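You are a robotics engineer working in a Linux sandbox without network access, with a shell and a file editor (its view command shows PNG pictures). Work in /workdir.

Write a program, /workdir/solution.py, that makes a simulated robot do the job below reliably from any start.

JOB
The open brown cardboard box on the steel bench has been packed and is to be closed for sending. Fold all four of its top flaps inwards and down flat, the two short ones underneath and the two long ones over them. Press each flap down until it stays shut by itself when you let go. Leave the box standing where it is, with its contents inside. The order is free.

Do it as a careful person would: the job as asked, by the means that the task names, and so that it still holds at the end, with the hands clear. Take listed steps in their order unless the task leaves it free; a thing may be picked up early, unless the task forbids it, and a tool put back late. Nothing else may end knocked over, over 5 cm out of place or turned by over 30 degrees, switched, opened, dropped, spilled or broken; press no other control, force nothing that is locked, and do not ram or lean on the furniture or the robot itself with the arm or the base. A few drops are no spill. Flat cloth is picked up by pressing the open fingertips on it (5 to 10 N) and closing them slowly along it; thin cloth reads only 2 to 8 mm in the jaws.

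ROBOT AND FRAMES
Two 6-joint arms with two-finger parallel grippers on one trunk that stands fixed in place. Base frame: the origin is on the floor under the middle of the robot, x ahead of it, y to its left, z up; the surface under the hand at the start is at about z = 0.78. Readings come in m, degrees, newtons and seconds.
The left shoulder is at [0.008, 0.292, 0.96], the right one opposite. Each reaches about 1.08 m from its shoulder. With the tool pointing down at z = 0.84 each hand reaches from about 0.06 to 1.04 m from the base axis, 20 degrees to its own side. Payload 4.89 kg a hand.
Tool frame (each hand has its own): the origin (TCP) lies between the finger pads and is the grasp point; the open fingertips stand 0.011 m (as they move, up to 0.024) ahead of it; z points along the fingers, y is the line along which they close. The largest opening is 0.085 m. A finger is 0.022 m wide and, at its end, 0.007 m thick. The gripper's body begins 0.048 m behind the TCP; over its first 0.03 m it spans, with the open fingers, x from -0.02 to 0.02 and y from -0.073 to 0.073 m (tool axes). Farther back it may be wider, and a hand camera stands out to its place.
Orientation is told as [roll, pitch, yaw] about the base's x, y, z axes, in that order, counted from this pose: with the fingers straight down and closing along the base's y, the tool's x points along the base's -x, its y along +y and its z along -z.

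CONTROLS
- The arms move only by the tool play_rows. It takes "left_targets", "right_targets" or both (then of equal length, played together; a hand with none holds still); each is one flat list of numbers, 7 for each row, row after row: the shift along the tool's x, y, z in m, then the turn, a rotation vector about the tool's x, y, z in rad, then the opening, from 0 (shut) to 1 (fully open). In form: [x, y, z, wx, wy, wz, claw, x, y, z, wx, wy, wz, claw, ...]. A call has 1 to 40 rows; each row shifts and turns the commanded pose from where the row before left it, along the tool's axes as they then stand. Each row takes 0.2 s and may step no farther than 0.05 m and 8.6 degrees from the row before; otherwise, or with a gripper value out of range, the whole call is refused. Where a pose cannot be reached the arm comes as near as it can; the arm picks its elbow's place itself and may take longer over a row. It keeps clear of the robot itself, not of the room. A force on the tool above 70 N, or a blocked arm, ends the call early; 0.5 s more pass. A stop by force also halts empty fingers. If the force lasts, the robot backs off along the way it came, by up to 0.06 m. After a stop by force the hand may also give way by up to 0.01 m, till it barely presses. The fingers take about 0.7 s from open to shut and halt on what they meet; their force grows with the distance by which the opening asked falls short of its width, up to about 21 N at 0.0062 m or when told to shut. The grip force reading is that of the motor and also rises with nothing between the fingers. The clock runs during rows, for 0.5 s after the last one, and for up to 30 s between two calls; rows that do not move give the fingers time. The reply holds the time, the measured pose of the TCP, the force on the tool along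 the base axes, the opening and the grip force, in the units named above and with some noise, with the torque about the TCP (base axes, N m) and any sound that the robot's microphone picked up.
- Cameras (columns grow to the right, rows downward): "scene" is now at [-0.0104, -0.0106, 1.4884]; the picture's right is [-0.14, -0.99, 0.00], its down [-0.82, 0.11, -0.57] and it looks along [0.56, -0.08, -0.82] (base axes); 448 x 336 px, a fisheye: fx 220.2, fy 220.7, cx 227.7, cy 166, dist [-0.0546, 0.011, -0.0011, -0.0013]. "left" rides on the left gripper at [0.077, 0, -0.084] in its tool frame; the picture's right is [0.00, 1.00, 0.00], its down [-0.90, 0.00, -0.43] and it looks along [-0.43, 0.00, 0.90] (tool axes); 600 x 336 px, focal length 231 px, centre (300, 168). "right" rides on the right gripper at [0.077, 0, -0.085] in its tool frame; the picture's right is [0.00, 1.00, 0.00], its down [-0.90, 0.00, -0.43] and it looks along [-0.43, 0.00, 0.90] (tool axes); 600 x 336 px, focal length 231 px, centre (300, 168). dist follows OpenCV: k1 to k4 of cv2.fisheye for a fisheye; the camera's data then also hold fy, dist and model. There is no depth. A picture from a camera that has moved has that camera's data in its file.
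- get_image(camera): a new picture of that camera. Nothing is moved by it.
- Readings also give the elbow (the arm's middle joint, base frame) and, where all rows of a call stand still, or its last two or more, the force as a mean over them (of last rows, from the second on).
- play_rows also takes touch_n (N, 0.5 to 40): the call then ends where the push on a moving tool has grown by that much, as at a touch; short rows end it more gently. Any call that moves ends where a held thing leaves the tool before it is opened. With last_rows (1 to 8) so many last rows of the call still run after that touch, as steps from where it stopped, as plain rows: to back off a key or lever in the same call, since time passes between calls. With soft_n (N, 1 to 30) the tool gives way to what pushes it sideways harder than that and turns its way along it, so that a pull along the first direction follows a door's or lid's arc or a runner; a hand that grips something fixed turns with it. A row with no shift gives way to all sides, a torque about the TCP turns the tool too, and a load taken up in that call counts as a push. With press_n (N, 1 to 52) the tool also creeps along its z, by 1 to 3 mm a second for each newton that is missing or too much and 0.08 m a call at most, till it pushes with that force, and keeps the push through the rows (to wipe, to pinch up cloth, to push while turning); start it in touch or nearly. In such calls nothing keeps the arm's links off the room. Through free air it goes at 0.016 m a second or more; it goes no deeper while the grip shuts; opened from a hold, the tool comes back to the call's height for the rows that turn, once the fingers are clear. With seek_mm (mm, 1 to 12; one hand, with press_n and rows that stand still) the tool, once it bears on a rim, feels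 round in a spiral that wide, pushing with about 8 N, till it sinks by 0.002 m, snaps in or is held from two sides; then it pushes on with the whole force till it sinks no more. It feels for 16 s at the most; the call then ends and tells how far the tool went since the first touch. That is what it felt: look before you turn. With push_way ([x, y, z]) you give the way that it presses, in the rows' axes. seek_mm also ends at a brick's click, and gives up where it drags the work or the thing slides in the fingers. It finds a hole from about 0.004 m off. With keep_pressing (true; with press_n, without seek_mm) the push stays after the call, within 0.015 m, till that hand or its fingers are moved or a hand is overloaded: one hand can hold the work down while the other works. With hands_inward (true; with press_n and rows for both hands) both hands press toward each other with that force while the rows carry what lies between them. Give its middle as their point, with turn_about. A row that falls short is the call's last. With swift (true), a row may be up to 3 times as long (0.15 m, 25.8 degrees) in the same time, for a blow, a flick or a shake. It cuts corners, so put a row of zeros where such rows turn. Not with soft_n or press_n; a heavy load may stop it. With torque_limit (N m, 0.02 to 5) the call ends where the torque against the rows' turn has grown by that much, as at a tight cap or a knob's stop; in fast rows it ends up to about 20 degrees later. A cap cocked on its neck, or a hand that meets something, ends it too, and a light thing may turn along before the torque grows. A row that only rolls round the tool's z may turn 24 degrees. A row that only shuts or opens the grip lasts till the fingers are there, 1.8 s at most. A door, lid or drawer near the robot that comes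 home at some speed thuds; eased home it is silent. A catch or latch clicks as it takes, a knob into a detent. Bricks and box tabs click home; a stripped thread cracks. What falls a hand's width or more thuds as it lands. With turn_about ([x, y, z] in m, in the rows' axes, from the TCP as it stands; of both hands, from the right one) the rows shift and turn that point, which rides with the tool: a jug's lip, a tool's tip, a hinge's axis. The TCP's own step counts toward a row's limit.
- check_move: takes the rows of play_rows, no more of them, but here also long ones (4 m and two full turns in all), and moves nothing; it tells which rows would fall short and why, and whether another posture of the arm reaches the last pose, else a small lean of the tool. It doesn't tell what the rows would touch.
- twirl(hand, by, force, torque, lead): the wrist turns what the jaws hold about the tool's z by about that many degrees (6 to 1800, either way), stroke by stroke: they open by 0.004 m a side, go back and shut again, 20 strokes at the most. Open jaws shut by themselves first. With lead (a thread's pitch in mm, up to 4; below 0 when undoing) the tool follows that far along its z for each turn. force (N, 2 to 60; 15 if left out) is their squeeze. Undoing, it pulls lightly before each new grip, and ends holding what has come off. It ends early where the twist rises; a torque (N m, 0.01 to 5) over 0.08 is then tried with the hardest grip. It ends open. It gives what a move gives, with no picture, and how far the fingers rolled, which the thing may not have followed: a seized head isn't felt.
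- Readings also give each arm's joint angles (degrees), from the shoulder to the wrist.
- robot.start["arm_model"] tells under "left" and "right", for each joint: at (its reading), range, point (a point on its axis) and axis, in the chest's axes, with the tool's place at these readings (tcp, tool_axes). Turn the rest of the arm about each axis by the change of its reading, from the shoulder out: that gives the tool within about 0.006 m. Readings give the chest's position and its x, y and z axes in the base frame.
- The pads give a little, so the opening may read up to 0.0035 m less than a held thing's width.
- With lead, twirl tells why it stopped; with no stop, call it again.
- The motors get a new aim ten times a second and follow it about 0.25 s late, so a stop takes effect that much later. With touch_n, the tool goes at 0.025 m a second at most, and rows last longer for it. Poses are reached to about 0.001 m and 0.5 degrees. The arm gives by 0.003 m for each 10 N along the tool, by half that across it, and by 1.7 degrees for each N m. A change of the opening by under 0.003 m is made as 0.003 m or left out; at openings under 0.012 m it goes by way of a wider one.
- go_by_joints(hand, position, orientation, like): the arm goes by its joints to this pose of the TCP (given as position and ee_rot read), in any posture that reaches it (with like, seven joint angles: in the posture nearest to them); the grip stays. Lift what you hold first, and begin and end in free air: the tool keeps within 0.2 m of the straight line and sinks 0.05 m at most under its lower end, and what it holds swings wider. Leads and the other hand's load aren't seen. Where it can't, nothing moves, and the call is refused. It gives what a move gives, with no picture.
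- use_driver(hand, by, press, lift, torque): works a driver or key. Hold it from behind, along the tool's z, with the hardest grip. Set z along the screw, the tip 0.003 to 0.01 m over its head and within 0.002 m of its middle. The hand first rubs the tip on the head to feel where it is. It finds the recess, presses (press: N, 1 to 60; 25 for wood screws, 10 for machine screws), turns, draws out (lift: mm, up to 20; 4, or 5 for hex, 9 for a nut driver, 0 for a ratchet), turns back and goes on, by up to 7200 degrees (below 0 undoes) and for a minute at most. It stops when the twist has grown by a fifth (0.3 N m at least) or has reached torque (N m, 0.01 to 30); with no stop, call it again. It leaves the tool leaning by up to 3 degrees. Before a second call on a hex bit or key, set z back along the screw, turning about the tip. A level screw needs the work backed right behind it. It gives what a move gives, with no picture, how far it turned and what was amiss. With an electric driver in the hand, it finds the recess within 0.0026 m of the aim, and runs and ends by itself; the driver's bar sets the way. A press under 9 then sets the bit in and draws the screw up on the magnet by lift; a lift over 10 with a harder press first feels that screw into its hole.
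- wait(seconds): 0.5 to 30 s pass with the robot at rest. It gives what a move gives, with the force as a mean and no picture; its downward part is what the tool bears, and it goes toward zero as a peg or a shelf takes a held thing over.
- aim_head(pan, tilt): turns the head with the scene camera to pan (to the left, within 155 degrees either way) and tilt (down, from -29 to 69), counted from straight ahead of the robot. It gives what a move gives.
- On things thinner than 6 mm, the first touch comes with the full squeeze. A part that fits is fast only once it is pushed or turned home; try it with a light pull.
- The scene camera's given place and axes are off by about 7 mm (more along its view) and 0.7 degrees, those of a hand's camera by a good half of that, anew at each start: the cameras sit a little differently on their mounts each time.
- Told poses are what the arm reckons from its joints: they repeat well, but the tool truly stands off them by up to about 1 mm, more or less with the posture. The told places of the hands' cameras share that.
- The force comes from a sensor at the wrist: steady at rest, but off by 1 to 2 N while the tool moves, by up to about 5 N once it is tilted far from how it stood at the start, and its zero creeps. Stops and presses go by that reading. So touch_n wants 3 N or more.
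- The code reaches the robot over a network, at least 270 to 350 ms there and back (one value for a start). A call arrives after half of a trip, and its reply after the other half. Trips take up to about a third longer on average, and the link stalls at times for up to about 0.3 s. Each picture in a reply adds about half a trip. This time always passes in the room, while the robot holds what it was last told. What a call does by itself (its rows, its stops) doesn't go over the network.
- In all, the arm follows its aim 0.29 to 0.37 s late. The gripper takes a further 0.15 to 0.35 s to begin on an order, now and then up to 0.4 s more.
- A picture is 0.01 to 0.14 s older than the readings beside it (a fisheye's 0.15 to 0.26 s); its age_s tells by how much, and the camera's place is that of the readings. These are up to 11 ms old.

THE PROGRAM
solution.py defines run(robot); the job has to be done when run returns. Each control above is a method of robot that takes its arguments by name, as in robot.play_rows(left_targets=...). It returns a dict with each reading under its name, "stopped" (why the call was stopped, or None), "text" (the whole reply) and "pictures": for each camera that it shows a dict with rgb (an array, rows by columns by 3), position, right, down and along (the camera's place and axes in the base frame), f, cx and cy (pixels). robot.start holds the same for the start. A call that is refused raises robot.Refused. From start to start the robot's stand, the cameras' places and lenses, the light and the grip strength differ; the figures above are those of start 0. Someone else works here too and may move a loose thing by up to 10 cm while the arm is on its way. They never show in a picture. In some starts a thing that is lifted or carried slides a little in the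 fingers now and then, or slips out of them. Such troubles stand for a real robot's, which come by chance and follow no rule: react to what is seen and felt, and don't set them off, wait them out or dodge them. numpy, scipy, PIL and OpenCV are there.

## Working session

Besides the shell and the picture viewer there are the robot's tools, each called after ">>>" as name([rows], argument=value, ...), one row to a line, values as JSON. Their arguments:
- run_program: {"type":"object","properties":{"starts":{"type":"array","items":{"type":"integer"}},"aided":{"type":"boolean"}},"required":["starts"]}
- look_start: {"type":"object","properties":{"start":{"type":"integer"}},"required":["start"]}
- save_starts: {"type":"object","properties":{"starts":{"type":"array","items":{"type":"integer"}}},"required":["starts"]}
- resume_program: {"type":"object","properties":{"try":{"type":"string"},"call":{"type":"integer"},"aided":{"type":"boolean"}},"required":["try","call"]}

Start 0 reads:
t: 0.0
left_position: [0.3553, 0.1552, 1.3321]
left_ee_rot: [0.0, 0.0, 0.0]
left_contact_force: [0.0, 0.0, 0.0]
left_ft_torque: [0.0, 0.0, 0.0]
left_finger_gap: 0.0852
left_finger_force: 0.0
left_joint angles: [22.1, -9.1, 0.0, 69.4, 60.3, 90.0, 22.1]
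left_elbow: [-0.005, 0.439, 1.38]
right_position: [0.3769, -0.0918, 1.3179]
right_ee_rot: [0.0, 0.0, 0.0]
right_contact_force: [0.0, 0.0, 0.0]
right_ft_torque: [0.0, 0.0, 0.0]
right_finger_gap: 0.0852
right_finger_force: 0.1
right_joint angles: [28.9, -2.0, 0.0, 65.4, 63.5, 90.0, 28.9]
right_elbow: [0.0439, -0.4212, 1.385]
chest position: [0.0001, -0.0, 0.96]
chest axes: [[1.0, 0.0, 0.0], [0.0, 1.0, 0.0], [0.0, 0.0, 1.0]]
head pan, tilt: [-8.0, 55.4]
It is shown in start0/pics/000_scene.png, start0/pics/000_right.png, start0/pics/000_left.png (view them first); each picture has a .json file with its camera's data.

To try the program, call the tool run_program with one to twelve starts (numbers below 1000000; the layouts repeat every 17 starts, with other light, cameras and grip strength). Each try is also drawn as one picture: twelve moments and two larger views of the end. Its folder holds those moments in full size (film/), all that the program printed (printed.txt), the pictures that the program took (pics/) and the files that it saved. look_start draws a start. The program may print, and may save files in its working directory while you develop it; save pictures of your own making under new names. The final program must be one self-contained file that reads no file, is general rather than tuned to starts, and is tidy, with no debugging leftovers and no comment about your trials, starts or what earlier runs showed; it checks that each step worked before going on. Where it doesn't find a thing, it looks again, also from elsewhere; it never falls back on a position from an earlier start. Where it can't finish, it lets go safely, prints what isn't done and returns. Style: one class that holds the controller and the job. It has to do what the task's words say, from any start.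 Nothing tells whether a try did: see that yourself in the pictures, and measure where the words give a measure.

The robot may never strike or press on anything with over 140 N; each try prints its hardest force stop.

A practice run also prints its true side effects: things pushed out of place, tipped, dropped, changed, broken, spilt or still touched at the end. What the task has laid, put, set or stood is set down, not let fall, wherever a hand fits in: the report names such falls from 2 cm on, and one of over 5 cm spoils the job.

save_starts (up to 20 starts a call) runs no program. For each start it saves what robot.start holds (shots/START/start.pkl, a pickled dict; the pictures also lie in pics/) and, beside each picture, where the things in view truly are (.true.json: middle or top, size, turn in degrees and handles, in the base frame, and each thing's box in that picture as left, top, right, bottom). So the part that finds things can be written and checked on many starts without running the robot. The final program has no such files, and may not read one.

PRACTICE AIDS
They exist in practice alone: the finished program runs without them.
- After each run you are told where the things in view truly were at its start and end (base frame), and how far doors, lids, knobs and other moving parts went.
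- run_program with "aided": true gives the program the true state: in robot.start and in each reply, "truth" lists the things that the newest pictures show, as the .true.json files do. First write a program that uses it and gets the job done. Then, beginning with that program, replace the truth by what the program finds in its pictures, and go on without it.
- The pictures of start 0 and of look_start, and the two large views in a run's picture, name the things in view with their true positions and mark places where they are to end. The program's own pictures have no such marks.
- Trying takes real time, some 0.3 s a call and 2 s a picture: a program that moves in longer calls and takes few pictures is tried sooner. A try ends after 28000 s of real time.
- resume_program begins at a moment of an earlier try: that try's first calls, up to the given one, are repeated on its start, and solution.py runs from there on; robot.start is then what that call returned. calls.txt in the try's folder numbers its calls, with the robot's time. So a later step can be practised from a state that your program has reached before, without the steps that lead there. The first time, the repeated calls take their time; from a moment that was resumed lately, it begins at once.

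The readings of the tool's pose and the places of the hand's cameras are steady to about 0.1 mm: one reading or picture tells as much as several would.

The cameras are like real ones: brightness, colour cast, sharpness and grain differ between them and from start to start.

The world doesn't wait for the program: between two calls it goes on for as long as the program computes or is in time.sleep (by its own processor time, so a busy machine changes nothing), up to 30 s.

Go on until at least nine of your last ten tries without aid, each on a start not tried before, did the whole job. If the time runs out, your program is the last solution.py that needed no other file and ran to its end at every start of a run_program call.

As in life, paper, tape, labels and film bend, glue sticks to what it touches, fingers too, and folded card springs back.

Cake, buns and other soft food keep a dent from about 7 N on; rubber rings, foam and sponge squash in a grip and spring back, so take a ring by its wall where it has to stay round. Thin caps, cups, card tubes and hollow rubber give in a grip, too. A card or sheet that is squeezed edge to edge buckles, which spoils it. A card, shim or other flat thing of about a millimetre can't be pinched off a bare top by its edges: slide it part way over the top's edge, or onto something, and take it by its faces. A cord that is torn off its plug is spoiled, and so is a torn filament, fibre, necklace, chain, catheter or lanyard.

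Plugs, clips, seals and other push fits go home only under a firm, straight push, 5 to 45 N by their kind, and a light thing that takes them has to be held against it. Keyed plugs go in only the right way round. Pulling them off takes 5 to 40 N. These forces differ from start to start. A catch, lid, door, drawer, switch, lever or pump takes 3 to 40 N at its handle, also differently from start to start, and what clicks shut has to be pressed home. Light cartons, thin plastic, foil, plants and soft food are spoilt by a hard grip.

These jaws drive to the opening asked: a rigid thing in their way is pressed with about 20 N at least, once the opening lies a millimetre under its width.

```bash
cd /workdir; ls -laR . | head -50; for f in start0/pics/*.json; do echo $f; cat $f; echo; done; nproc; python3 -c "import sys, numpy, scipy, cv2; print(sys.version, numpy.__version__, scipy.__version__, cv2.__version__)"
```

```text
.:
total 16
drwxr-xr-x  4 agent agent 4096 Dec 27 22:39 .
drwxr-xr-x 22 root  root  4096 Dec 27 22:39 ..
drwxr-xr-x  2 agent agent 4096 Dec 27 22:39 pics
drwxr-xr-x  3 agent agent 4096 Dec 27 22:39 start0

./pics:
total 8
drwxr-xr-x 2 agent agent 4096 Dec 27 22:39 .
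drwxr-xr-x 4 agent agent 4096 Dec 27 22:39 ..

./start0:
total 12
drwxr-xr-x 3 agent agent 4096 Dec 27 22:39 .
drwxr-xr-x 4 agent agent 4096 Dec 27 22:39 ..
drwxr-xr-x 2 agent agent 4096 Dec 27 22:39 pics

./start0/pics:
total 844
drwxr-xr-x 2 agent agent   4096 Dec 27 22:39 .
drwxr-xr-x 3 agent agent   4096 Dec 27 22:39 ..
-rw-r--r-- 1 agent agent    196 Jan  1  1970 000_left.json
-rw-r--r-- 1 agent agent 329001 Jan  1  1970 000_left.png
-rw-r--r-- 1 agent agent    198 Jan  1  1970 000_right.json
-rw-r--r-- 1 agent agent 281774 Jan  1  1970 000_right.png
-rw-r--r-- 1 agent agent    276 Jan  1  1970 000_scene.json
-rw-r--r-- 1 agent agent 225490 Jan  1  1970 000_scene.png
start0/pics/000_left.json
{"position": [0.2777, 0.155, 1.4178], "right": [0.0014, 1.0, -0.0014], "down": [0.9022, -0.0007, 0.4313], "along": [0.4313, -0.0018, -0.9022], "f": 231.1, "cx": 300.0, "cy": 168.0, "age_s": 0.092}
start0/pics/000_right.json
{"position": [0.3006, -0.0917, 1.4038], "right": [0.0007, 1.0, -0.0009], "down": [0.9023, -0.0003, 0.4311], "along": [0.4311, -0.0011, -0.9023], "f": 231.1, "cx": 300.0, "cy": 168.0, "age_s": 0.101}
start0/pics/000_scene.json
{"position": [-0.0104, -0.0106, 1.4884], "right": [-0.1385, -0.9904, 0.0], "down": [-0.8154, 0.114, -0.5675], "along": [0.562, -0.0786, -0.8234], "f": 220.2, "cx": 227.7, "cy": 166.0, "fy": 220.7, "dist": [-0.0546, 0.011, -0.0011, -0.0013], "model": "fisheye", "age_s": 0.179}
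2
3.13.15 (main, Aug  5 2026, 12:25:43) [GCC 15.3.0] 2.3.5 1.16.1 4.12.0
```

View /workdir/start0/pics/000_scene.png

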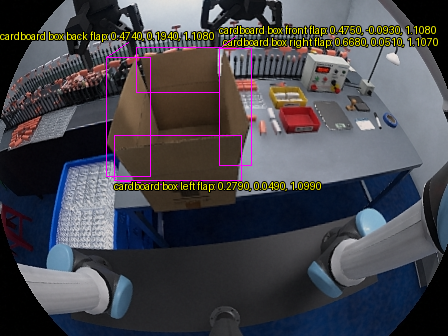

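View /workdir/start0/pics/000_right.png

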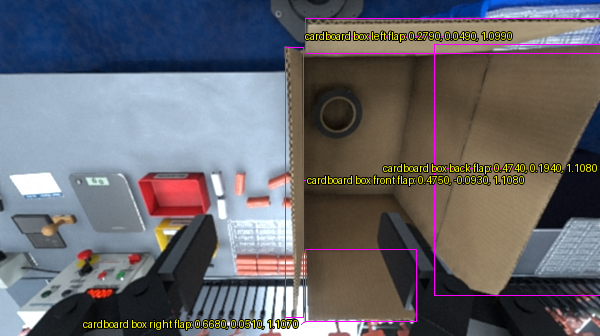

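View /workdir/start0/pics/000_left.png

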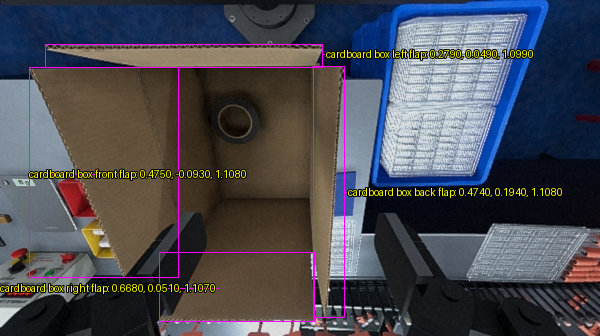

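>>> save_starts(starts=[0,1,2,3,4,5,6,7,8,9,10,11,12,13,14,15,16])

```text
shots/0: start.pkl, pics/000_scene.true.json, pics/000_right.true.json, pics/000_left.true.json
shots/1: start.pkl, pics/000_scene.true.json, pics/000_right.true.json, pics/000_left.true.json
shots/2: start.pkl, pics/000_scene.true.json, pics/000_right.true.json, pics/000_left.true.json
shots/3: start.pkl, pics/000_scene.true.json, pics/000_right.true.json, pics/000_left.true.json
shots/4: start.pkl, pics/000_scene.true.json, pics/000_right.true.json, pics/000_left.true.json
shots/5: start.pkl, pics/000_scene.true.json, pics/000_right.true.json, pics/000_left.true.json
shots/6: start.pkl, pics/000_scene.true.json, pics/000_right.true.json, pics/000_left.true.json
shots/7: start.pkl, pics/000_scene.true.json, pics/000_right.true.json, pics/000_left.true.json
shots/8: start.pkl, pics/000_scene.true.json, pics/000_right.true.json, pics/000_left.true.json
shots/9: start.pkl, pics/000_scene.true.json, pics/000_right.true.json, pics/000_left.true.json
shots/10: start.pkl, pics/000_scene.true.json, pics/000_right.true.json, pics/000_left.true.json
shots/11: start.pkl, pics/000_scene.true.json, pics/000_right.true.json, pics/000_left.true.json
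shots/12: start.pkl, pics/000_scene.true.json, pics/000_right.true.json, pics/000_left.true.json
shots/13: start.pkl, pics/000_scene.true.json, pics/000_right.true.json, pics/000_left.true.json
shots/14: start.pkl, pics/000_scene.true.json, pics/000_right.true.json, pics/000_left.true.json
shots/15: start.pkl, pics/000_scene.true.json, pics/000_right.true.json, pics/000_left.true.json
shots/16: start.pkl, pics/000_scene.true.json, pics/000_right.true.json, pics/000_left.true.json
```

```bash
cd /workdir; ls shots/0 shots/0/pics; for c in scene right left; do cat shots/0/pics/000_$c.true.json; echo; done; python3 -c "
import pickle
s=pickle.load(open('shots/0/start.pkl','rb'))
for k,v in s.items():
    if k=='pictures':
        for c,p in v.items(): print(c,{a:(b if a!='rgb' else b.shape) for a,b in p.items()})
    else: print(k,':',v)
"
```

```text
shots/0:
pics
start.pkl

shots/0/pics:
000_left.json
000_left.png
000_left.true.json
000_right.json
000_right.png
000_right.true.json
000_scene.json
000_scene.png
000_scene.true.json
{"time_s": 0.0, "things": [{"name": "cardboard box left flap", "centre": [0.279, 0.049, 1.099], "handles": [[0.27, 0.049, 1.161]], "moves": "turns", "axis": [0.0, -1.0, 0.0], "pivot": [0.289, 0.049, 1.031], "now": 7.1, "shut_open": [-90.0, 60.0], "box": [114, 135, 241, 180]}, {"name": "cardboard box right flap", "centre": [0.668, 0.051, 1.107], "handles": [[0.673, 0.051, 1.17]], "moves": "turns", "axis": [0.0, 1.0, 0.0], "pivot": [0.663, 0.051, 1.039], "now": 5.5, "shut_open": [-90.0, 60.0], "box": [136, 47, 219, 92]}, {"name": "cardboard box back flap", "centre": [0.474, 0.194, 1.108], "handles": [[0.473, 0.199, 1.169]], "moves": "turns", "axis": [-1.0, 0.0, -0.02], "pivot": [0.475, 0.187, 1.04], "now": 5.3, "shut_open": [-90.0, 60.0], "box": [106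, 57, 150, 176]}, {"name": "cardboard box front flap", "centre": [0.475, -0.093, 1.108], "handles": [[0.474, -0.098, 1.169]], "moves": "turns", "axis": [1.0, 0.0, 0.02], "pivot": [0.477, -0.087, 1.04], "now": 5.0, "shut_open": [-90.0, 60.0], "box": [219, 48, 251, 165]}]}
{"time_s": 0.0, "things": [{"name": "cardboard box left flap", "centre": [0.279, 0.049, 1.099], "handles": [[0.27, 0.049, 1.161]], "moves": "turns", "axis": [0.0, -1.0, 0.0], "pivot": [0.289, 0.049, 1.031], "now": 7.1, "shut_open": [-90.0, 60.0], "box": [305, 18, 600, 53]}, {"name": "cardboard box right flap", "centre": [0.668, 0.051, 1.107], "handles": [[0.673, 0.051, 1.17]], "moves": "turns", "axis": [0.0, 1.0, 0.0], "pivot": [0.663, 0.051, 1.039], "now": 5.5, "shut_open": [-90.0, 60.0], "box": [305, 249, 416, 321]}, {"name": "cardboard box back flap", "centre": [0.474, 0.194, 1.108], "handles": [[0.473, 0.199, 1.169]], "moves": "turns", "axis": [-1.0, 0.0, -0.02], "pivot": [0.475, 0.187, 1.04], "now": 5.3, "shut_open": [-90.0, 60.0], "box": [434, 44, 600, 295]}, {"name": "cardboard box front flap", "centre": [0.475, -0.093, 1.108], "handles": [[0.474, -0.098, 1.169]], "moves": "turns", "axis": [1.0, 0.0, 0.02], "pivot": [0.477, -0.087, 1.04], "now": 5.0, "shut_open": [-90.0, 60.0], "box": [285, 47, 303, 317]}]}
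{"time_s": 0.0, "things": [{"name": "cardboard box left flap", "centre": [0.279, 0.049, 1.099], "handles": [[0.27, 0.049, 1.161]], "moves": "turns", "axis": [0.0, -1.0, 0.0], "pivot": [0.289, 0.049, 1.031], "now": 7.1, "shut_open": [-90.0, 60.0], "box": [45, 44, 322, 67]}, {"name": "cardboard box right flap", "centre": [0.668, 0.051, 1.107], "handles": [[0.673, 0.051, 1.17]], "moves": "turns", "axis": [0.0, 1.0, 0.0], "pivot": [0.663, 0.051, 1.039], "now": 5.5, "shut_open": [-90.0, 60.0], "box": [159, 252, 314, 321]}, {"name": "cardboard box back flap", "centre": [0.474, 0.194, 1.108], "handles": [[0.473, 0.199, 1.169]], "moves": "turns", "axis": [-1.0, 0.0, -0.02], "pivot": [0.475, 0.187, 1.04], "now": 5.3, "shut_open": [-90.0, 60.0], "box": [313, 66, 344, 317]}, {"name": "cardboard box front flap", "centre": [0.475, -0.093, 1.108], "handles": [[0.474, -0.098, 1.169]], "moves": "turns", "axis": [1.0, 0.0, 0.02], "pivot": [0.477, -0.087, 1.04], "now": 5.0, "shut_open": [-90.0, 60.0], "box": [29, 67, 178, 277]}]}
stopped : None
text : t: 0.0
left_position: [0.3553, 0.1552, 1.3321]
left_ee_rot: [0.0, 0.0, 0.0]
left_contact_force: [0.0, 0.0, 0.0]
left_ft_torque: [0.0, 0.0, 0.0]
left_finger_gap: 0.0852
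left_finger_force: 0.0
left_joint angles: [22.1, -9.1, 0.0, 69.4, 60.3, 90.0, 22.1]
left_elbow: [-0.005, 0.439, 1.38]
right_position: [0.3769, -0.0918, 1.3179]
right_ee_rot: [0.0, 0.0, 0.0]
right_contact_force: [0.0, 0.0, 0.0]
right_ft_torque: [0.0, 0.0, 0.0]
right_finger_gap: 0.0852
right_finger_force: 0.1
right_joint angles: [28.9, -2.0, 0.0, 65.4, 63.5, 90.0, 28.9]
right_elbow: [0.0439, -0.4212, 1.385]
chest position: [0.0001, -0.0, 0.96]
chest axes: [[1.0, 0.0, 0.0], [0.0, 1.0, 0.0], [0.0, 0.0, 1.0]]
head pan, tilt: [-8.0, 55.4]
t : 0.0
left_position : [0.3553, 0.1552, 1.3321]
left_ee_rot : [0.0, 0.0, 0.0]
left_contact_force : [0.0, 0.0, 0.0]
left_ft_torque : [0.0, 0.0, 0.0]
left_finger_gap : 0.0852
left_finger_force : 0.0
left_joint angles : [22.1, -9.1, 0.0, 69.4, 60.3, 90.0, 22.1]
left_elbow : [-0.005, 0.439, 1.38]
right_position : [0.3769, -0.0918, 1.3179]
right_ee_rot : [0.0, 0.0, 0.0]
right_contact_force : [0.0, 0.0, 0.0]
right_ft_torque : [0.0, 0.0, 0.0]
right_finger_gap : 0.0852
right_finger_force : 0.1
right_joint angles : [28.9, -2.0, 0.0, 65.4, 63.5, 90.0, 28.9]
right_elbow : [0.0439, -0.4212, 1.385]
chest position : [0.0001, -0.0, 0.96]
chest axes : [[1.0, 0.0, 0.0], [0.0, 1.0, 0.0], [0.0, 0.0, 1.0]]
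head pan, tilt : [-8.0, 55.4]
scene {'position': array([-0.0104, -0.0106,  1.4884]), 'right': array([-0.1385, -0.9904,  0.    ]), 'down': array([-0.8154,  0.114 , -0.5675]), 'along': array([ 0.562 , -0.0786, -0.8234]), 'f': 220.2, 'cx': 227.7, 'cy': 166.0, 'fy': 220.7, 'dist': array([-0.0546,  0.011 , -0.0011, -0.0013]), 'model': 'fisheye', 'age_s': 0.179, 'rgb': (336, 448, 3)}
right {'position': array([ 0.3006, -0.0917,  1.4038]), 'right': array([ 7.e-04,  1.e+00, -9.e-04]), 'down': array([ 9.023e-01, -3.000e-04,  4.311e-01]), 'along': array([ 0.4311, -0.0011, -0.9023]), 'f': 231.1, 'cx': 300.0, 'cy': 168.0, 'age_s': 0.101, 'rgb': (336, 600, 3)}
left {'position': array([0.2777, 0.155 , 1.4178]), 'right': array([ 0.0014,  1.    , -0.0014]), 'down': array([ 9.022e-01, -7.000e-04,  4.313e-01]), 'along': array([ 0.4313, -0.0018, -0.9022]), 'f': 231.1, 'cx': 300.0, 'cy': 168.0, 'age_s': 0.092, 'rgb': (336, 600, 3)}
arm_model : {'left': {'at': [22.1, -9.11, 0.0, 69.36, 60.27, 89.99, 22.06], 'range': [[-170.0, 170.0], [-95.0, 112.0], [0.0, 0.0], [2.0, 164.0], [-66.0, 273.0], [-170.0, 170.0], [-175.0, 175.0]], 'point': [[0.06, 0.42, 0.0], [0.0081, 0.2921, 0.0], [0.0081, 0.2921, 0.0], [-0.005, 0.4388, 0.4196], [0.3104, 0.3108, 0.6142], [0.2626, 0.1931, 0.6142], [0.3552, 0.1554, 0.5142]], 'axis': [[0.0, 0.0, -1.0], [0.3763, 0.9265, 0.0], [0.0, 0.0, 0.0], [0.3763, 0.9265, 0.0], [-0.3763, -0.9265, 0.0], [0.9265, -0.3763, 0.0004], [-0.0003, 0.0004, 1.0]], 'slides': [False, False, False, False, False, False, False], 'tcp': [0.3553, 0.1554, 0.3722], 'tool_axes': [[-1.0, 0.0007, -0.0003], [0.0007, 1.0, -0.0004], [0.0003, -0.0004, -1.0]]}, 'right': {'at': [28.92, -1.97, 0.0, 65.44, 63.48, 89.99, 28.91], 'range': [[-170.0, 170.0], [-95.0, 112.0], [0.0, 0.0], [2.0, 164.0], [-66.0, 273.0],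 [-170.0, 170.0], [-175.0, 175.0]], 'point': [[0.06, -0.42, 0.0], [-0.0067, -0.2992, 0.0], [-0.0067, -0.2992, 0.0], [0.0438, -0.4209, 0.4247], [0.3508, -0.2514, 0.5999], [0.2894, -0.1402, 0.5999], [0.3769, -0.0918, 0.4999]], 'axis': [[0.0, 0.0, 1.0], [-0.4836, 0.8753, 0.0], [0.0, 0.0, 0.0], [-0.4836, 0.8753, 0.0], [0.4836, -0.8753, 0.0], [-0.8753, -0.4836, -0.0002], [0.0, 0.0003, -1.0]], 'slides': [False, False, False, False, False, False, False], 'tcp': [0.3769, -0.0918, 0.3578], 'tool_axes': [[-1.0, -0.0002, 0.0], [-0.0002, 1.0, 0.0003], [0.0, 0.0003, -1.0]]}}
```

```bash
cd /workdir; cat > show_truth.py <<'E'
import json,pickle,numpy as np,sys,glob
for i in sorted(int(p.split('/')[1]) for p in glob.glob('shots/*')):
    th={}
    for c in ['scene','left','right']:
        for t in json.load(open(f'shots/{i}/pics/000_{c}.true.json'))['things']: th[t['name']]=t
    s=pickle.load(open(f'shots/{i}/start.pkl','rb'))
    print('== start',i,'L',s['left_position'],s['left_ee_rot'],'R',s['right_position'],s['right_ee_rot'],'chest',s['chest position'],s['head pan, tilt'])
    for n,t in th.items():
        if 'pivot' in t:
            print('  ',n[14:].ljust(12),'piv',t['pivot'],'ax',t['axis'],'now',t['now'],'h',t['handles'],'len~%.3f'%(2*np.linalg.norm(np.array(t['centre'])-t['pivot'])),t['shut_open'])
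        else: print('  ',t)
E
python3 show_truth.py
cat > sheet.py <<'E'
import sys,cv2,numpy as np
ids=[int(a) for a in sys.argv[2:]]
rows=[]
for i in ids:
    rows.append(np.hstack([cv2.imread(f'shots/{i}/pics/000_{c}.png') for c in ['scene','left','right']]))
cv2.imwrite(sys.argv[1],np.vstack(rows))
E
python3 sheet.py s_a.png 1 2 3 4; python3 sheet.py s_b.png 5 6 7 8; python3 sheet.py s_c.png 9 10 11 12; python3 sheet.py s_d.png 13 14 15 16
```

```text
== start 0 L [0.3553, 0.1552, 1.3321] [0.0, 0.0, 0.0] R [0.3769, -0.0918, 1.3179] [0.0, 0.0, 0.0] chest [0.0001, -0.0, 0.96] [-8.0, 55.4]
   left flap    piv [0.289, 0.049, 1.031] ax [0.0, -1.0, 0.0] now 7.1 h [[0.27, 0.049, 1.161]] len~0.137 [-90.0, 60.0]
   right flap   piv [0.663, 0.051, 1.039] ax [0.0, 1.0, 0.0] now 5.5 h [[0.673, 0.051, 1.17]] len~0.136 [-90.0, 60.0]
   back flap    piv [0.475, 0.187, 1.04] ax [-1.0, 0.0, -0.02] now 5.3 h [[0.473, 0.199, 1.169]] len~0.137 [-90.0, 60.0]
   front flap   piv [0.477, -0.087, 1.04] ax [1.0, 0.0, 0.02] now 5.0 h [[0.474, -0.098, 1.169]] len~0.137 [-90.0, 60.0]
== start 1 L [0.3685, 0.1228, 1.2852] [-0.1, 0.0, 0.1] R [0.3487, -0.1703, 1.3333] [0.1, -0.1, 0.1] chest [0.0001, -0.0, 0.96] [21.0, 54.0]
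   left flap    piv [0.239, -0.001, 1.031] ax [0.0, -1.0, 0.0] now 7.1 h [[0.22, -0.001, 1.161]] len~0.137 [-90.0, 60.0]
   right flap   piv [0.613, 0.001, 1.039] ax [0.0, 1.0, 0.0] now 5.5 h [[0.623, 0.001, 1.17]] len~0.136 [-90.0, 60.0]
   back flap    piv [0.425, 0.137, 1.04] ax [-1.0, 0.0, -0.02] now 5.3 h [[0.423, 0.149, 1.169]] len~0.137 [-90.0, 60.0]
   front flap   piv [0.427, -0.137, 1.04] ax [1.0, 0.0, 0.02] now 5.0 h [[0.424, -0.148, 1.169]] len~0.137 [-90.0, 60.0]
   {'name': 'cardboard box', 'centre': [0.428, 0.0, 0.921], 'size': [0.378, 0.278, 0.227], 'yaw': 0.0, 'tilt': 1, 'foot_top_z': [0.804, 1.039], 'box': [312, 34, 514, 238]}
== start 2 L [0.4197, 0.2208, 1.2845] [0.0, 0.1, 0.0] R [0.3658, -0.1298, 1.2843] [0.0, 0.0, 0.0] chest [0.0001, -0.0, 0.9601] [-21.1, 54.9]
   left flap    piv [0.289, -0.001, 1.031] ax [0.0, -1.0, 0.0] now 7.1 h [[0.27, -0.001, 1.161]] len~0.137 [-90.0, 60.0]
   right flap   piv [0.663, 0.001, 1.039] ax [0.0, 1.0, 0.0] now 5.5 h [[0.673, 0.001, 1.17]] len~0.136 [-90.0, 60.0]
   back flap    piv [0.475, 0.137, 1.04] ax [-1.0, 0.0, -0.02] now 5.3 h [[0.473, 0.149, 1.169]] len~0.137 [-90.0, 60.0]
   front flap   piv [0.477, -0.137, 1.04] ax [1.0, 0.0, 0.02] now 5.0 h [[0.474, -0.148, 1.169]] len~0.137 [-90.0, 60.0]
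   {'name': 'cardboard box', 'centre': [0.478, 0.0, 0.921], 'size': [0.378, 0.278, 0.227], 'yaw': 0.0, 'tilt': 1, 'foot_top_z': [0.804, 1.039], 'box': [290, 58, 501, 267]}
== start 3 L [0.3241, 0.2133, 1.3196] [0.0, 0.0, 0.0] R [0.3666, -0.1271, 1.3136] [0.2, 0.0, 0.0] chest [-0.0, 0.0002, 0.96] [12.6, 48.3]
   left flap    piv [0.289, 0.049, 1.031] ax [0.0, -1.0, 0.0] now 7.1 h [[0.27, 0.049, 1.161]] len~0.137 [-90.0, 60.0]
   right flap   piv [0.663, 0.051, 1.039] ax [0.0, 1.0, 0.0] now 5.5 h [[0.673, 0.051, 1.17]] len~0.136 [-90.0, 60.0]
   back flap    piv [0.475, 0.187, 1.04] ax [-1.0, 0.0, -0.02] now 5.3 h [[0.473, 0.199, 1.169]] len~0.137 [-90.0, 60.0]
   front flap   piv [0.477, -0.087, 1.04] ax [1.0, 0.0, 0.02] now 5.0 h [[0.474, -0.098, 1.169]] len~0.137 [-90.0, 60.0]
== start 4 L [0.3599, 0.1446, 1.2847] [0.0, 0.0, 0.0] R [0.3643, -0.1337, 1.2845] [0.0, 0.0, -0.1] chest [-0.0, 0.0001, 0.96] [0.7, 29.0]
   left flap    piv [0.239, -0.001, 1.031] ax [0.0, -1.0, 0.0] now 7.1 h [[0.22, -0.001, 1.161]] len~0.137 [-90.0, 60.0]
   right flap   piv [0.613, 0.001, 1.039] ax [0.0, 1.0, 0.0] now 5.5 h [[0.623, 0.001, 1.17]] len~0.136 [-90.0, 60.0]
   back flap    piv [0.425, 0.137, 1.04] ax [-1.0, 0.0, -0.02] now 5.3 h [[0.423, 0.149, 1.169]] len~0.137 [-90.0, 60.0]
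   front flap   piv [0.427, -0.137, 1.04] ax [1.0, 0.0, 0.02] now 5.0 h [[0.424, -0.148, 1.169]] len~0.137 [-90.0, 60.0]
   {'name': 'cardboard box', 'centre': [0.428, 0.0, 0.921], 'size': [0.378, 0.278, 0.227], 'yaw': 0.0, 'tilt': 1, 'foot_top_z': [0.804, 1.039], 'box': [300, 16, 522, 250]}
== start 5 L [0.3443, 0.1788, 1.3053] [0.1, 0.1, 0.0] R [0.357, -0.1526, 1.2848] [0.0, 0.0, -0.1] chest [-0.0002, 0.0001, 0.96] [0.4, 30.2]
   left flap    piv [0.289, -0.001, 1.031] ax [0.0, -1.0, 0.0] now 7.1 h [[0.27, -0.001, 1.161]] len~0.137 [-90.0, 60.0]
   right flap   piv [0.663, 0.001, 1.039] ax [0.0, 1.0, 0.0] now 5.5 h [[0.673, 0.001, 1.17]] len~0.136 [-90.0, 60.0]
   back flap    piv [0.475, 0.137, 1.04] ax [-1.0, 0.0, -0.02] now 5.3 h [[0.473, 0.149, 1.169]] len~0.137 [-90.0, 60.0]
   front flap   piv [0.477, -0.137, 1.04] ax [1.0, 0.0, 0.02] now 5.0 h [[0.474, -0.148, 1.169]] len~0.137 [-90.0, 60.0]
   {'name': 'cardboard box', 'centre': [0.478, 0.0, 0.921], 'size': [0.378, 0.278, 0.227], 'yaw': 0.0, 'tilt': 1, 'foot_top_z': [0.804, 1.039], 'box': [308, 64, 518, 269]}
== start 6 L [0.3441, 0.18, 1.3361] [0.0, -0.1, 0.0] R [0.3707, -0.1148, 1.3108] [0.0, 0.0, 0.0] chest [0.0, 0.0001, 0.96] [-10.6, 61.1]
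   left flap    piv [0.289, 0.049, 1.031] ax [0.0, -1.0, 0.0] now 7.1 h [[0.27, 0.049, 1.161]] len~0.137 [-90.0, 60.0]
   right flap   piv [0.663, 0.051, 1.039] ax [0.0, 1.0, 0.0] now 5.5 h [[0.673, 0.051, 1.17]] len~0.136 [-90.0, 60.0]
   back flap    piv [0.475, 0.187, 1.04] ax [-1.0, 0.0, -0.02] now 5.3 h [[0.473, 0.199, 1.169]] len~0.137 [-90.0, 60.0]
   front flap   piv [0.477, -0.087, 1.04] ax [1.0, 0.0, 0.02] now 5.0 h [[0.474, -0.098, 1.169]] len~0.137 [-90.0, 60.0]
== start 7 L [0.366, 0.1272, 1.3361] [0.0, 0.0, 0.0] R [0.4158, -0.2279, 1.2846] [0.0, 0.0, 0.0] chest [0.0, 0.0001, 0.9601] [3.8, 47.2]
   left flap    piv [0.239, -0.001, 1.031] ax [0.0, -1.0, 0.0] now 7.1 h [[0.22, -0.001, 1.161]] len~0.137 [-90.0, 60.0]
   right flap   piv [0.613, 0.001, 1.039] ax [0.0, 1.0, 0.0] now 5.5 h [[0.623, 0.001, 1.17]] len~0.136 [-90.0, 60.0]
   back flap    piv [0.425, 0.137, 1.04] ax [-1.0, 0.0, -0.02] now 5.3 h [[0.423, 0.149, 1.169]] len~0.137 [-90.0, 60.0]
   front flap   piv [0.427, -0.137, 1.04] ax [1.0, 0.0, 0.02] now 5.0 h [[0.424, -0.148, 1.169]] len~0.137 [-90.0, 60.0]
== start 8 L [0.3698, 0.1152, 1.3192] [0.0, 0.0, -0.2] R [0.3624, -0.1382, 1.2848] [0.0, 0.0, 0.0] chest [0.0001, 0.0001, 0.9602] [-7.9, 44.6]
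   left flap    piv [0.289, -0.001, 1.031] ax [0.0, -1.0, 0.0] now 7.1 h [[0.27, -0.001, 1.161]] len~0.137 [-90.0, 60.0]
   right flap   piv [0.663, 0.001, 1.039] ax [0.0, 1.0, 0.0] now 5.5 h [[0.673, 0.001, 1.17]] len~0.136 [-90.0, 60.0]
   back flap    piv [0.475, 0.137, 1.04] ax [-1.0, 0.0, -0.02] now 5.3 h [[0.473, 0.149, 1.169]] len~0.137 [-90.0, 60.0]
   front flap   piv [0.477, -0.137, 1.04] ax [1.0, 0.0, 0.02] now 5.0 h [[0.474, -0.148, 1.169]] len~0.137 [-90.0, 60.0]
   {'name': 'cardboard box', 'centre': [0.478, 0.0, 0.921], 'size': [0.378, 0.278, 0.227], 'yaw': 0.0, 'tilt': 1, 'foot_top_z': [0.804, 1.039], 'box': [301, 59, 511, 268]}
== start 9 L [0.3385, 0.1896, 1.3217] [-0.1, -0.1, 0.1] R [0.38, -0.0831, 1.3372] [0.0, -0.2, 0.2] chest [0.0, -0.0001, 0.9601] [26.2, 56.2]
   left flap    piv [0.289, 0.049, 1.031] ax [0.0, -1.0, 0.0] now 7.1 h [[0.27, 0.049, 1.161]] len~0.137 [-90.0, 60.0]
   right flap   piv [0.663, 0.051, 1.039] ax [0.0, 1.0, 0.0] now 5.5 h [[0.673, 0.051, 1.17]] len~0.136 [-90.0, 60.0]
   back flap    piv [0.475, 0.187, 1.04] ax [-1.0, 0.0, -0.02] now 5.3 h [[0.473, 0.199, 1.169]] len~0.137 [-90.0, 60.0]
   front flap   piv [0.477, -0.087, 1.04] ax [1.0, 0.0, 0.02] now 5.0 h [[0.474, -0.098, 1.169]] len~0.137 [-90.0, 60.0]
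== start 10 L [0.4182, 0.2218, 1.2852] [0.0, 0.0, -0.3] R [0.3567, -0.1531, 1.2848] [0.0, -0.1, 0.0] chest [0.0, -0.0, 0.9598] [18.4, 42.7]
   left flap    piv [0.239, -0.001, 1.031] ax [0.0, -1.0, 0.0] now 7.1 h [[0.22, -0.001, 1.161]] len~0.137 [-90.0, 60.0]
   right flap   piv [0.613, 0.001, 1.039] ax [0.0, 1.0, 0.0] now 5.5 h [[0.623, 0.001, 1.17]] len~0.136 [-90.0, 60.0]
   back flap    piv [0.425, 0.137, 1.04] ax [-1.0, 0.0, -0.02] now 5.3 h [[0.423, 0.149, 1.169]] len~0.137 [-90.0, 60.0]
   front flap   piv [0.427, -0.137, 1.04] ax [1.0, 0.0, 0.02] now 5.0 h [[0.424, -0.148, 1.169]] len~0.137 [-90.0, 60.0]
   {'name': 'cardboard box', 'centre': [0.428, 0.0, 0.921], 'size': [0.378, 0.278, 0.227], 'yaw': 0.0, 'tilt': 1, 'foot_top_z': [0.804, 1.039], 'box': [311, 20, 536, 253]}
== start 11 L [0.3616, 0.1406, 1.2849] [0.0, 0.0, 0.0] R [0.346, -0.1768, 1.3082] [0.0, -0.2, -0.2] chest [-0.0001, -0.0001, 0.96] [-3.5, 30.8]
   left flap    piv [0.289, -0.001, 1.031] ax [0.0, -1.0, 0.0] now 7.1 h [[0.27, -0.001, 1.161]] len~0.137 [-90.0, 60.0]
   right flap   piv [0.663, 0.001, 1.039] ax [0.0, 1.0, 0.0] now 5.5 h [[0.673, 0.001, 1.17]] len~0.136 [-90.0, 60.0]
   back flap    piv [0.475, 0.137, 1.04] ax [-1.0, 0.0, -0.02] now 5.3 h [[0.473, 0.149, 1.169]] len~0.137 [-90.0, 60.0]
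   front flap   piv [0.477, -0.137, 1.04] ax [1.0, 0.0, 0.02] now 5.0 h [[0.474, -0.148, 1.169]] len~0.137 [-90.0, 60.0]
   {'name': 'cardboard box', 'centre': [0.478, 0.0, 0.921], 'size': [0.378, 0.278, 0.227], 'yaw': 0.0, 'tilt': 1, 'foot_top_z': [0.804, 1.039], 'box': [313, 69, 517, 265]}
== start 12 L [0.3457, 0.1752, 1.2846] [0.0, 0.0, -0.1] R [0.3797, -0.081, 1.3414] [0.0, 0.0, 0.0] chest [0.0002, -0.0, 0.9599] [4.5, 25.7]
   left flap    piv [0.289, 0.049, 1.031] ax [0.0, -1.0, 0.0] now 7.1 h [[0.27, 0.049, 1.161]] len~0.137 [-90.0, 60.0]
   right flap   piv [0.663, 0.051, 1.039] ax [0.0, 1.0, 0.0] now 5.5 h [[0.673, 0.051, 1.17]] len~0.136 [-90.0, 60.0]
   back flap    piv [0.475, 0.187, 1.04] ax [-1.0, 0.0, -0.02] now 5.3 h [[0.473, 0.199, 1.169]] len~0.137 [-90.0, 60.0]
   front flap   piv [0.477, -0.087, 1.04] ax [1.0, 0.0, 0.02] now 5.0 h [[0.474, -0.098, 1.169]] len~0.137 [-90.0, 60.0]
   {'name': 'cardboard box', 'centre': [0.478, 0.05, 0.921], 'size': [0.378, 0.278, 0.227], 'yaw': 0.0, 'tilt': 1, 'foot_top_z': [0.804, 1.039], 'box': [296, 51, 474, 242]}
== start 13 L [0.3611, 0.1431, 1.3349] [0.0, 0.0, 0.0] R [0.3686, -0.1211, 1.312] [0.2, 0.0, 0.0] chest [0.0001, -0.0001, 0.96] [15.3, 34.1]
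   left flap    piv [0.239, -0.001, 1.031] ax [0.0, -1.0, 0.0] now 7.1 h [[0.22, -0.001, 1.161]] len~0.137 [-90.0, 60.0]
   right flap   piv [0.613, 0.001, 1.039] ax [0.0, 1.0, 0.0] now 5.5 h [[0.623, 0.001, 1.17]] len~0.136 [-90.0, 60.0]
   back flap    piv [0.425, 0.137, 1.04] ax [-1.0, 0.0, -0.02] now 5.3 h [[0.423, 0.149, 1.169]] len~0.137 [-90.0, 60.0]
   front flap   piv [0.427, -0.137, 1.04] ax [1.0, 0.0, 0.02] now 5.0 h [[0.424, -0.148, 1.169]] len~0.137 [-90.0, 60.0]
   {'name': 'cardboard box', 'centre': [0.428, 0.0, 0.921], 'size': [0.378, 0.278, 0.227], 'yaw': 0.0, 'tilt': 1, 'foot_top_z': [0.804, 1.039], 'box': [284, 9, 491, 235]}
== start 14 L [0.3534, 0.1586, 1.2843] [0.0, 0.1, -0.1] R [0.3563, -0.1544, 1.2854] [0.2, -0.6, -0.1] chest [0.0, -0.0001, 0.9599] [-3.0, 40.6]
   left flap    piv [0.289, -0.001, 1.031] ax [0.0, -1.0, 0.0] now 7.1 h [[0.27, -0.001, 1.161]] len~0.137 [-90.0, 60.0]
   right flap   piv [0.663, 0.001, 1.039] ax [0.0, 1.0, 0.0] now 5.5 h [[0.673, 0.001, 1.17]] len~0.136 [-90.0, 60.0]
   back flap    piv [0.475, 0.137, 1.04] ax [-1.0, 0.0, -0.02] now 5.3 h [[0.473, 0.149, 1.169]] len~0.137 [-90.0, 60.0]
   front flap   piv [0.477, -0.137, 1.04] ax [1.0, 0.0, 0.02] now 5.0 h [[0.474, -0.148, 1.169]] len~0.137 [-90.0, 60.0]
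   {'name': 'cardboard box', 'centre': [0.478, 0.0, 0.921], 'size': [0.378, 0.278, 0.227], 'yaw': 0.0, 'tilt': 1, 'foot_top_z': [0.804, 1.039], 'box': [306, 61, 517, 267]}
== start 15 L [0.3688, 0.1194, 1.2848] [0.0, 0.0, -0.3] R [0.3569, -0.1524, 1.2843] [0.0, 0.1, 0.0] chest [0.0, -0.0, 0.9601] [-10.9, 53.4]
   left flap    piv [0.289, -0.001, 1.031] ax [0.0, -1.0, 0.0] now 7.1 h [[0.27, -0.001, 1.161]] len~0.137 [-90.0, 60.0]
   right flap   piv [0.663, 0.001, 1.039] ax [0.0, 1.0, 0.0] now 5.5 h [[0.673, 0.001, 1.17]] len~0.136 [-90.0, 60.0]
   back flap    piv [0.475, 0.137, 1.04] ax [-1.0, 0.0, -0.02] now 5.3 h [[0.473, 0.149, 1.169]] len~0.137 [-90.0, 60.0]
   front flap   piv [0.477, -0.137, 1.04] ax [1.0, 0.0, 0.02] now 5.0 h [[0.474, -0.148, 1.169]] len~0.137 [-90.0, 60.0]
   {'name': 'cardboard box', 'centre': [0.478, 0.0, 0.921], 'size': [0.378, 0.278, 0.227], 'yaw': 0.0, 'tilt': 1, 'foot_top_z': [0.804, 1.039], 'box': [305, 67, 510, 269]}
== start 16 L [0.3483, 0.1715, 1.3328] [0.0, 0.0, -0.1] R [0.3656, -0.1322, 1.2851] [-0.1, -0.1, -0.1] chest [-0.0001, -0.0001, 0.9601] [-13.1, 53.4]
   left flap    piv [0.289, -0.001, 1.031] ax [0.0, -1.0, 0.0] now 7.1 h [[0.27, -0.001, 1.161]] len~0.137 [-90.0, 60.0]
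   right flap   piv [0.663, 0.001, 1.039] ax [0.0, 1.0, 0.0] now 5.5 h [[0.673, 0.001, 1.17]] len~0.136 [-90.0, 60.0]
   back flap    piv [0.475, 0.137, 1.04] ax [-1.0, 0.0, -0.02] now 5.3 h [[0.473, 0.149, 1.169]] len~0.137 [-90.0, 60.0]
   front flap   piv [0.477, -0.137, 1.04] ax [1.0, 0.0, 0.02] now 5.0 h [[0.474, -0.148, 1.169]] len~0.137 [-90.0, 60.0]
   {'name': 'cardboard box', 'centre': [0.478, 0.0, 0.921], 'size': [0.378, 0.278, 0.227], 'yaw': 0.0, 'tilt': 1, 'foot_top_z': [0.804, 1.039], 'box': [293, 58, 505, 270]}
```

View /workdir/s_a.png

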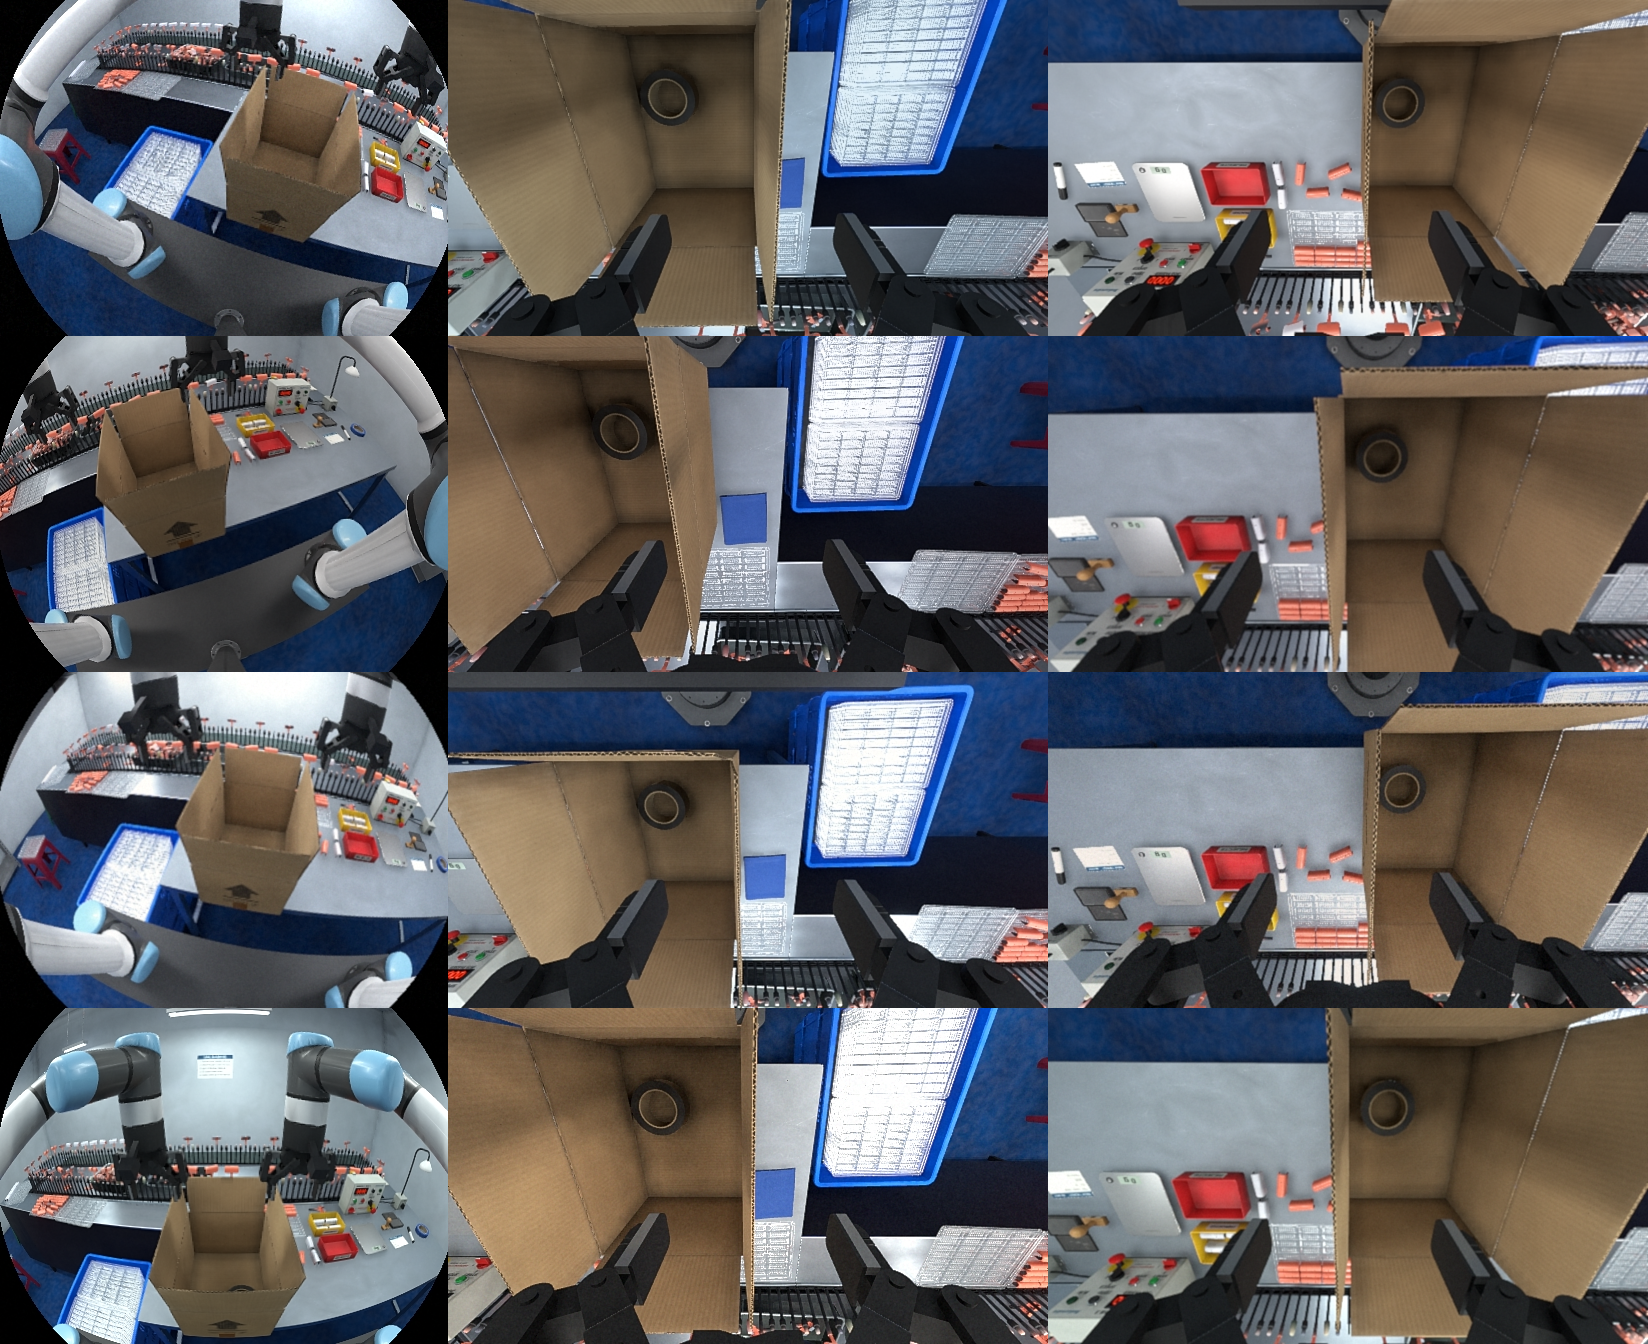

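View /workdir/s_c.png

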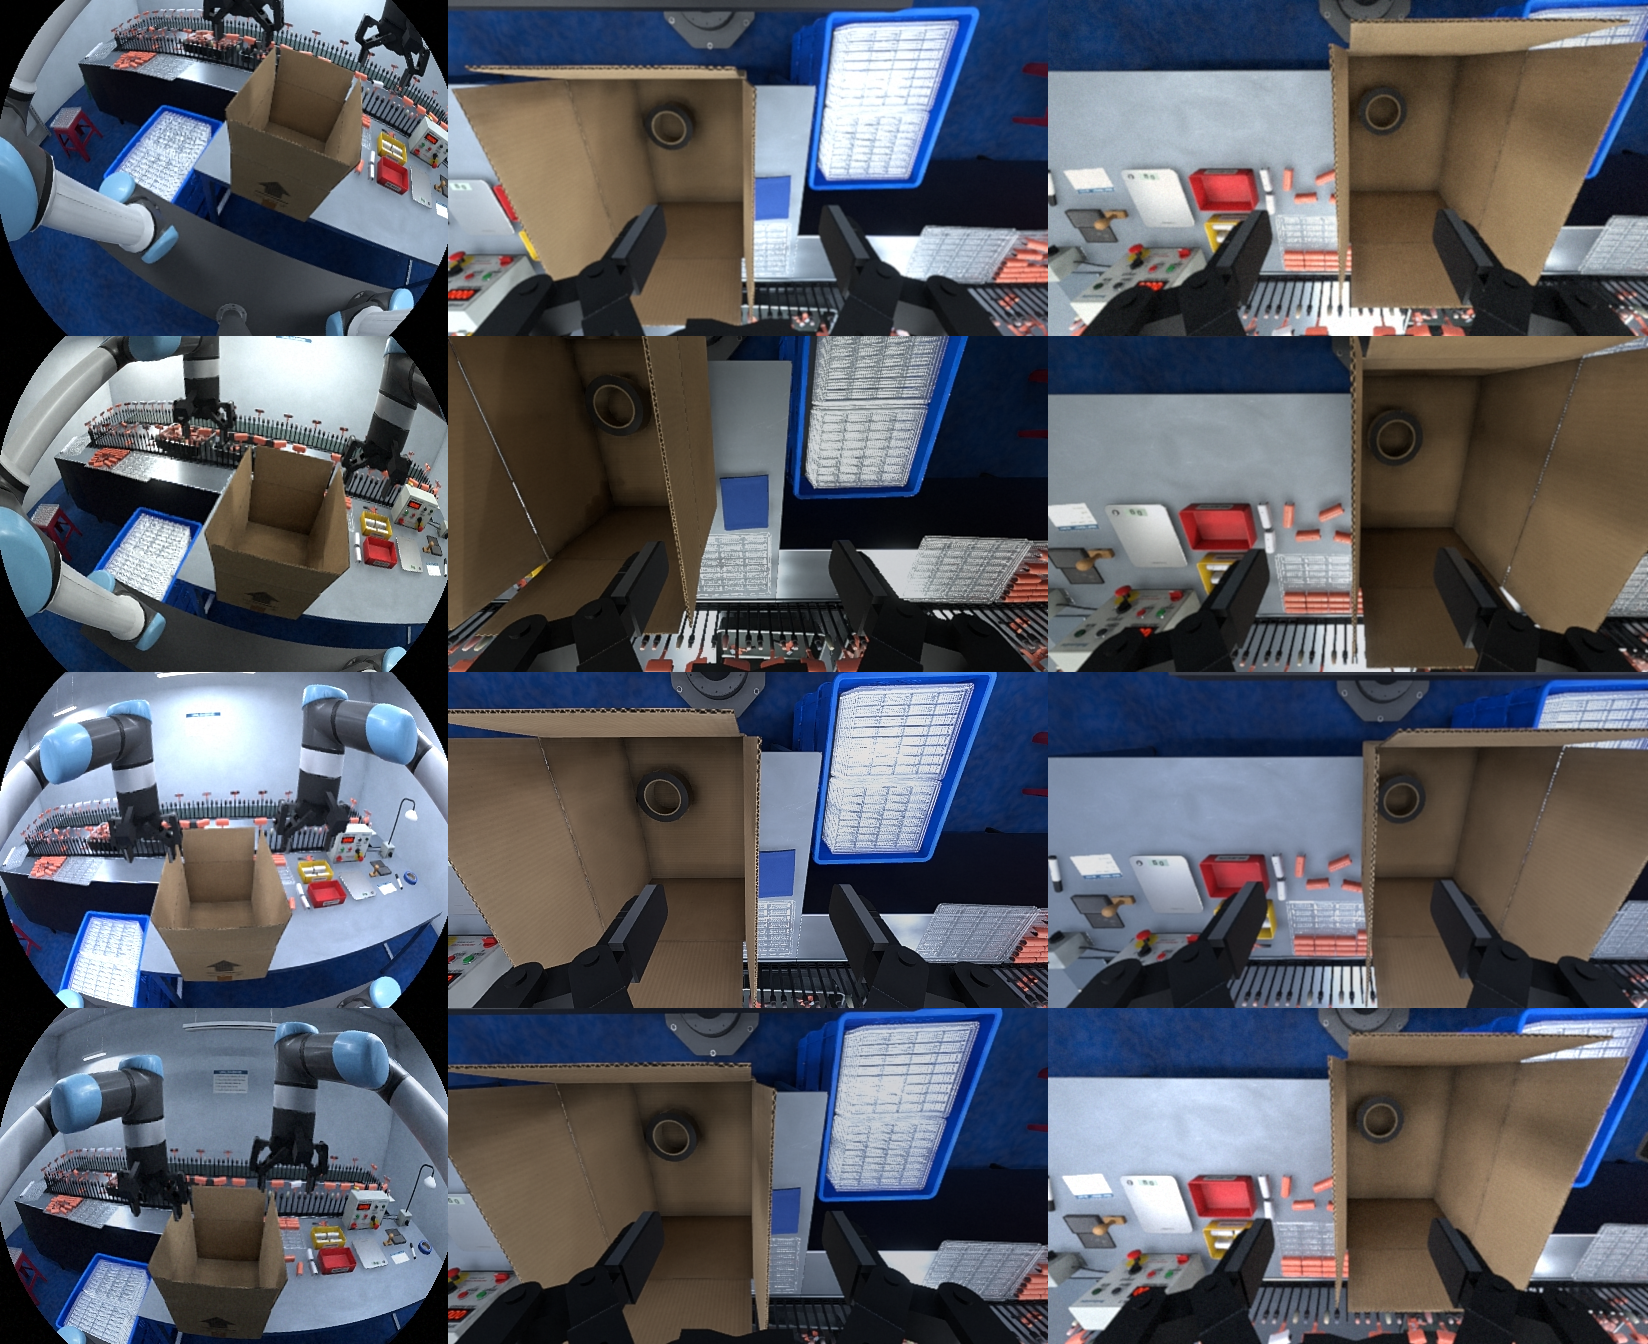

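>>> look_start(start=2)

```text
t: 0.0
left_position: [0.4197, 0.2208, 1.2845]
left_ee_rot: [0.0, 0.1, 0.0]
left_contact_force: [0.0, 0.0, 0.0]
left_ft_torque: [0.0, 0.0, 0.0]
left_finger_gap: 0.0851
left_finger_force: 0.0
left_joint angles: [9.9, -10.0, 0.0, 77.8, 67.7, 90.0, 9.9]
left_elbow: [-0.0142, 0.4257, 1.378]
right_position: [0.3658, -0.1298, 1.2843]
right_ee_rot: [0.0, 0.0, 0.0]
right_contact_force: [0.0, 0.0, 0.0]
right_ft_torque: [0.0, 0.0, 0.0]
right_finger_gap: 0.0851
right_finger_force: 0.1
right_joint angles: [25.0, -8.6, 0.0, 76.7, 68.1, 90.0, 25.0]
right_elbow: [-0.001, -0.4411, 1.3801]
chest position: [0.0001, -0.0, 0.9601]
chest axes: [[1.0, -0.0002, 0.0], [0.0002, 1.0, 0.0], [0.0, 0.0, 1.0]]
head pan, tilt: [-21.1, 54.9]
pictures: runs/002_start2/pics/000_scene.png, runs/002_start2/pics/000_right.png, runs/002_start2/pics/000_left.png
```

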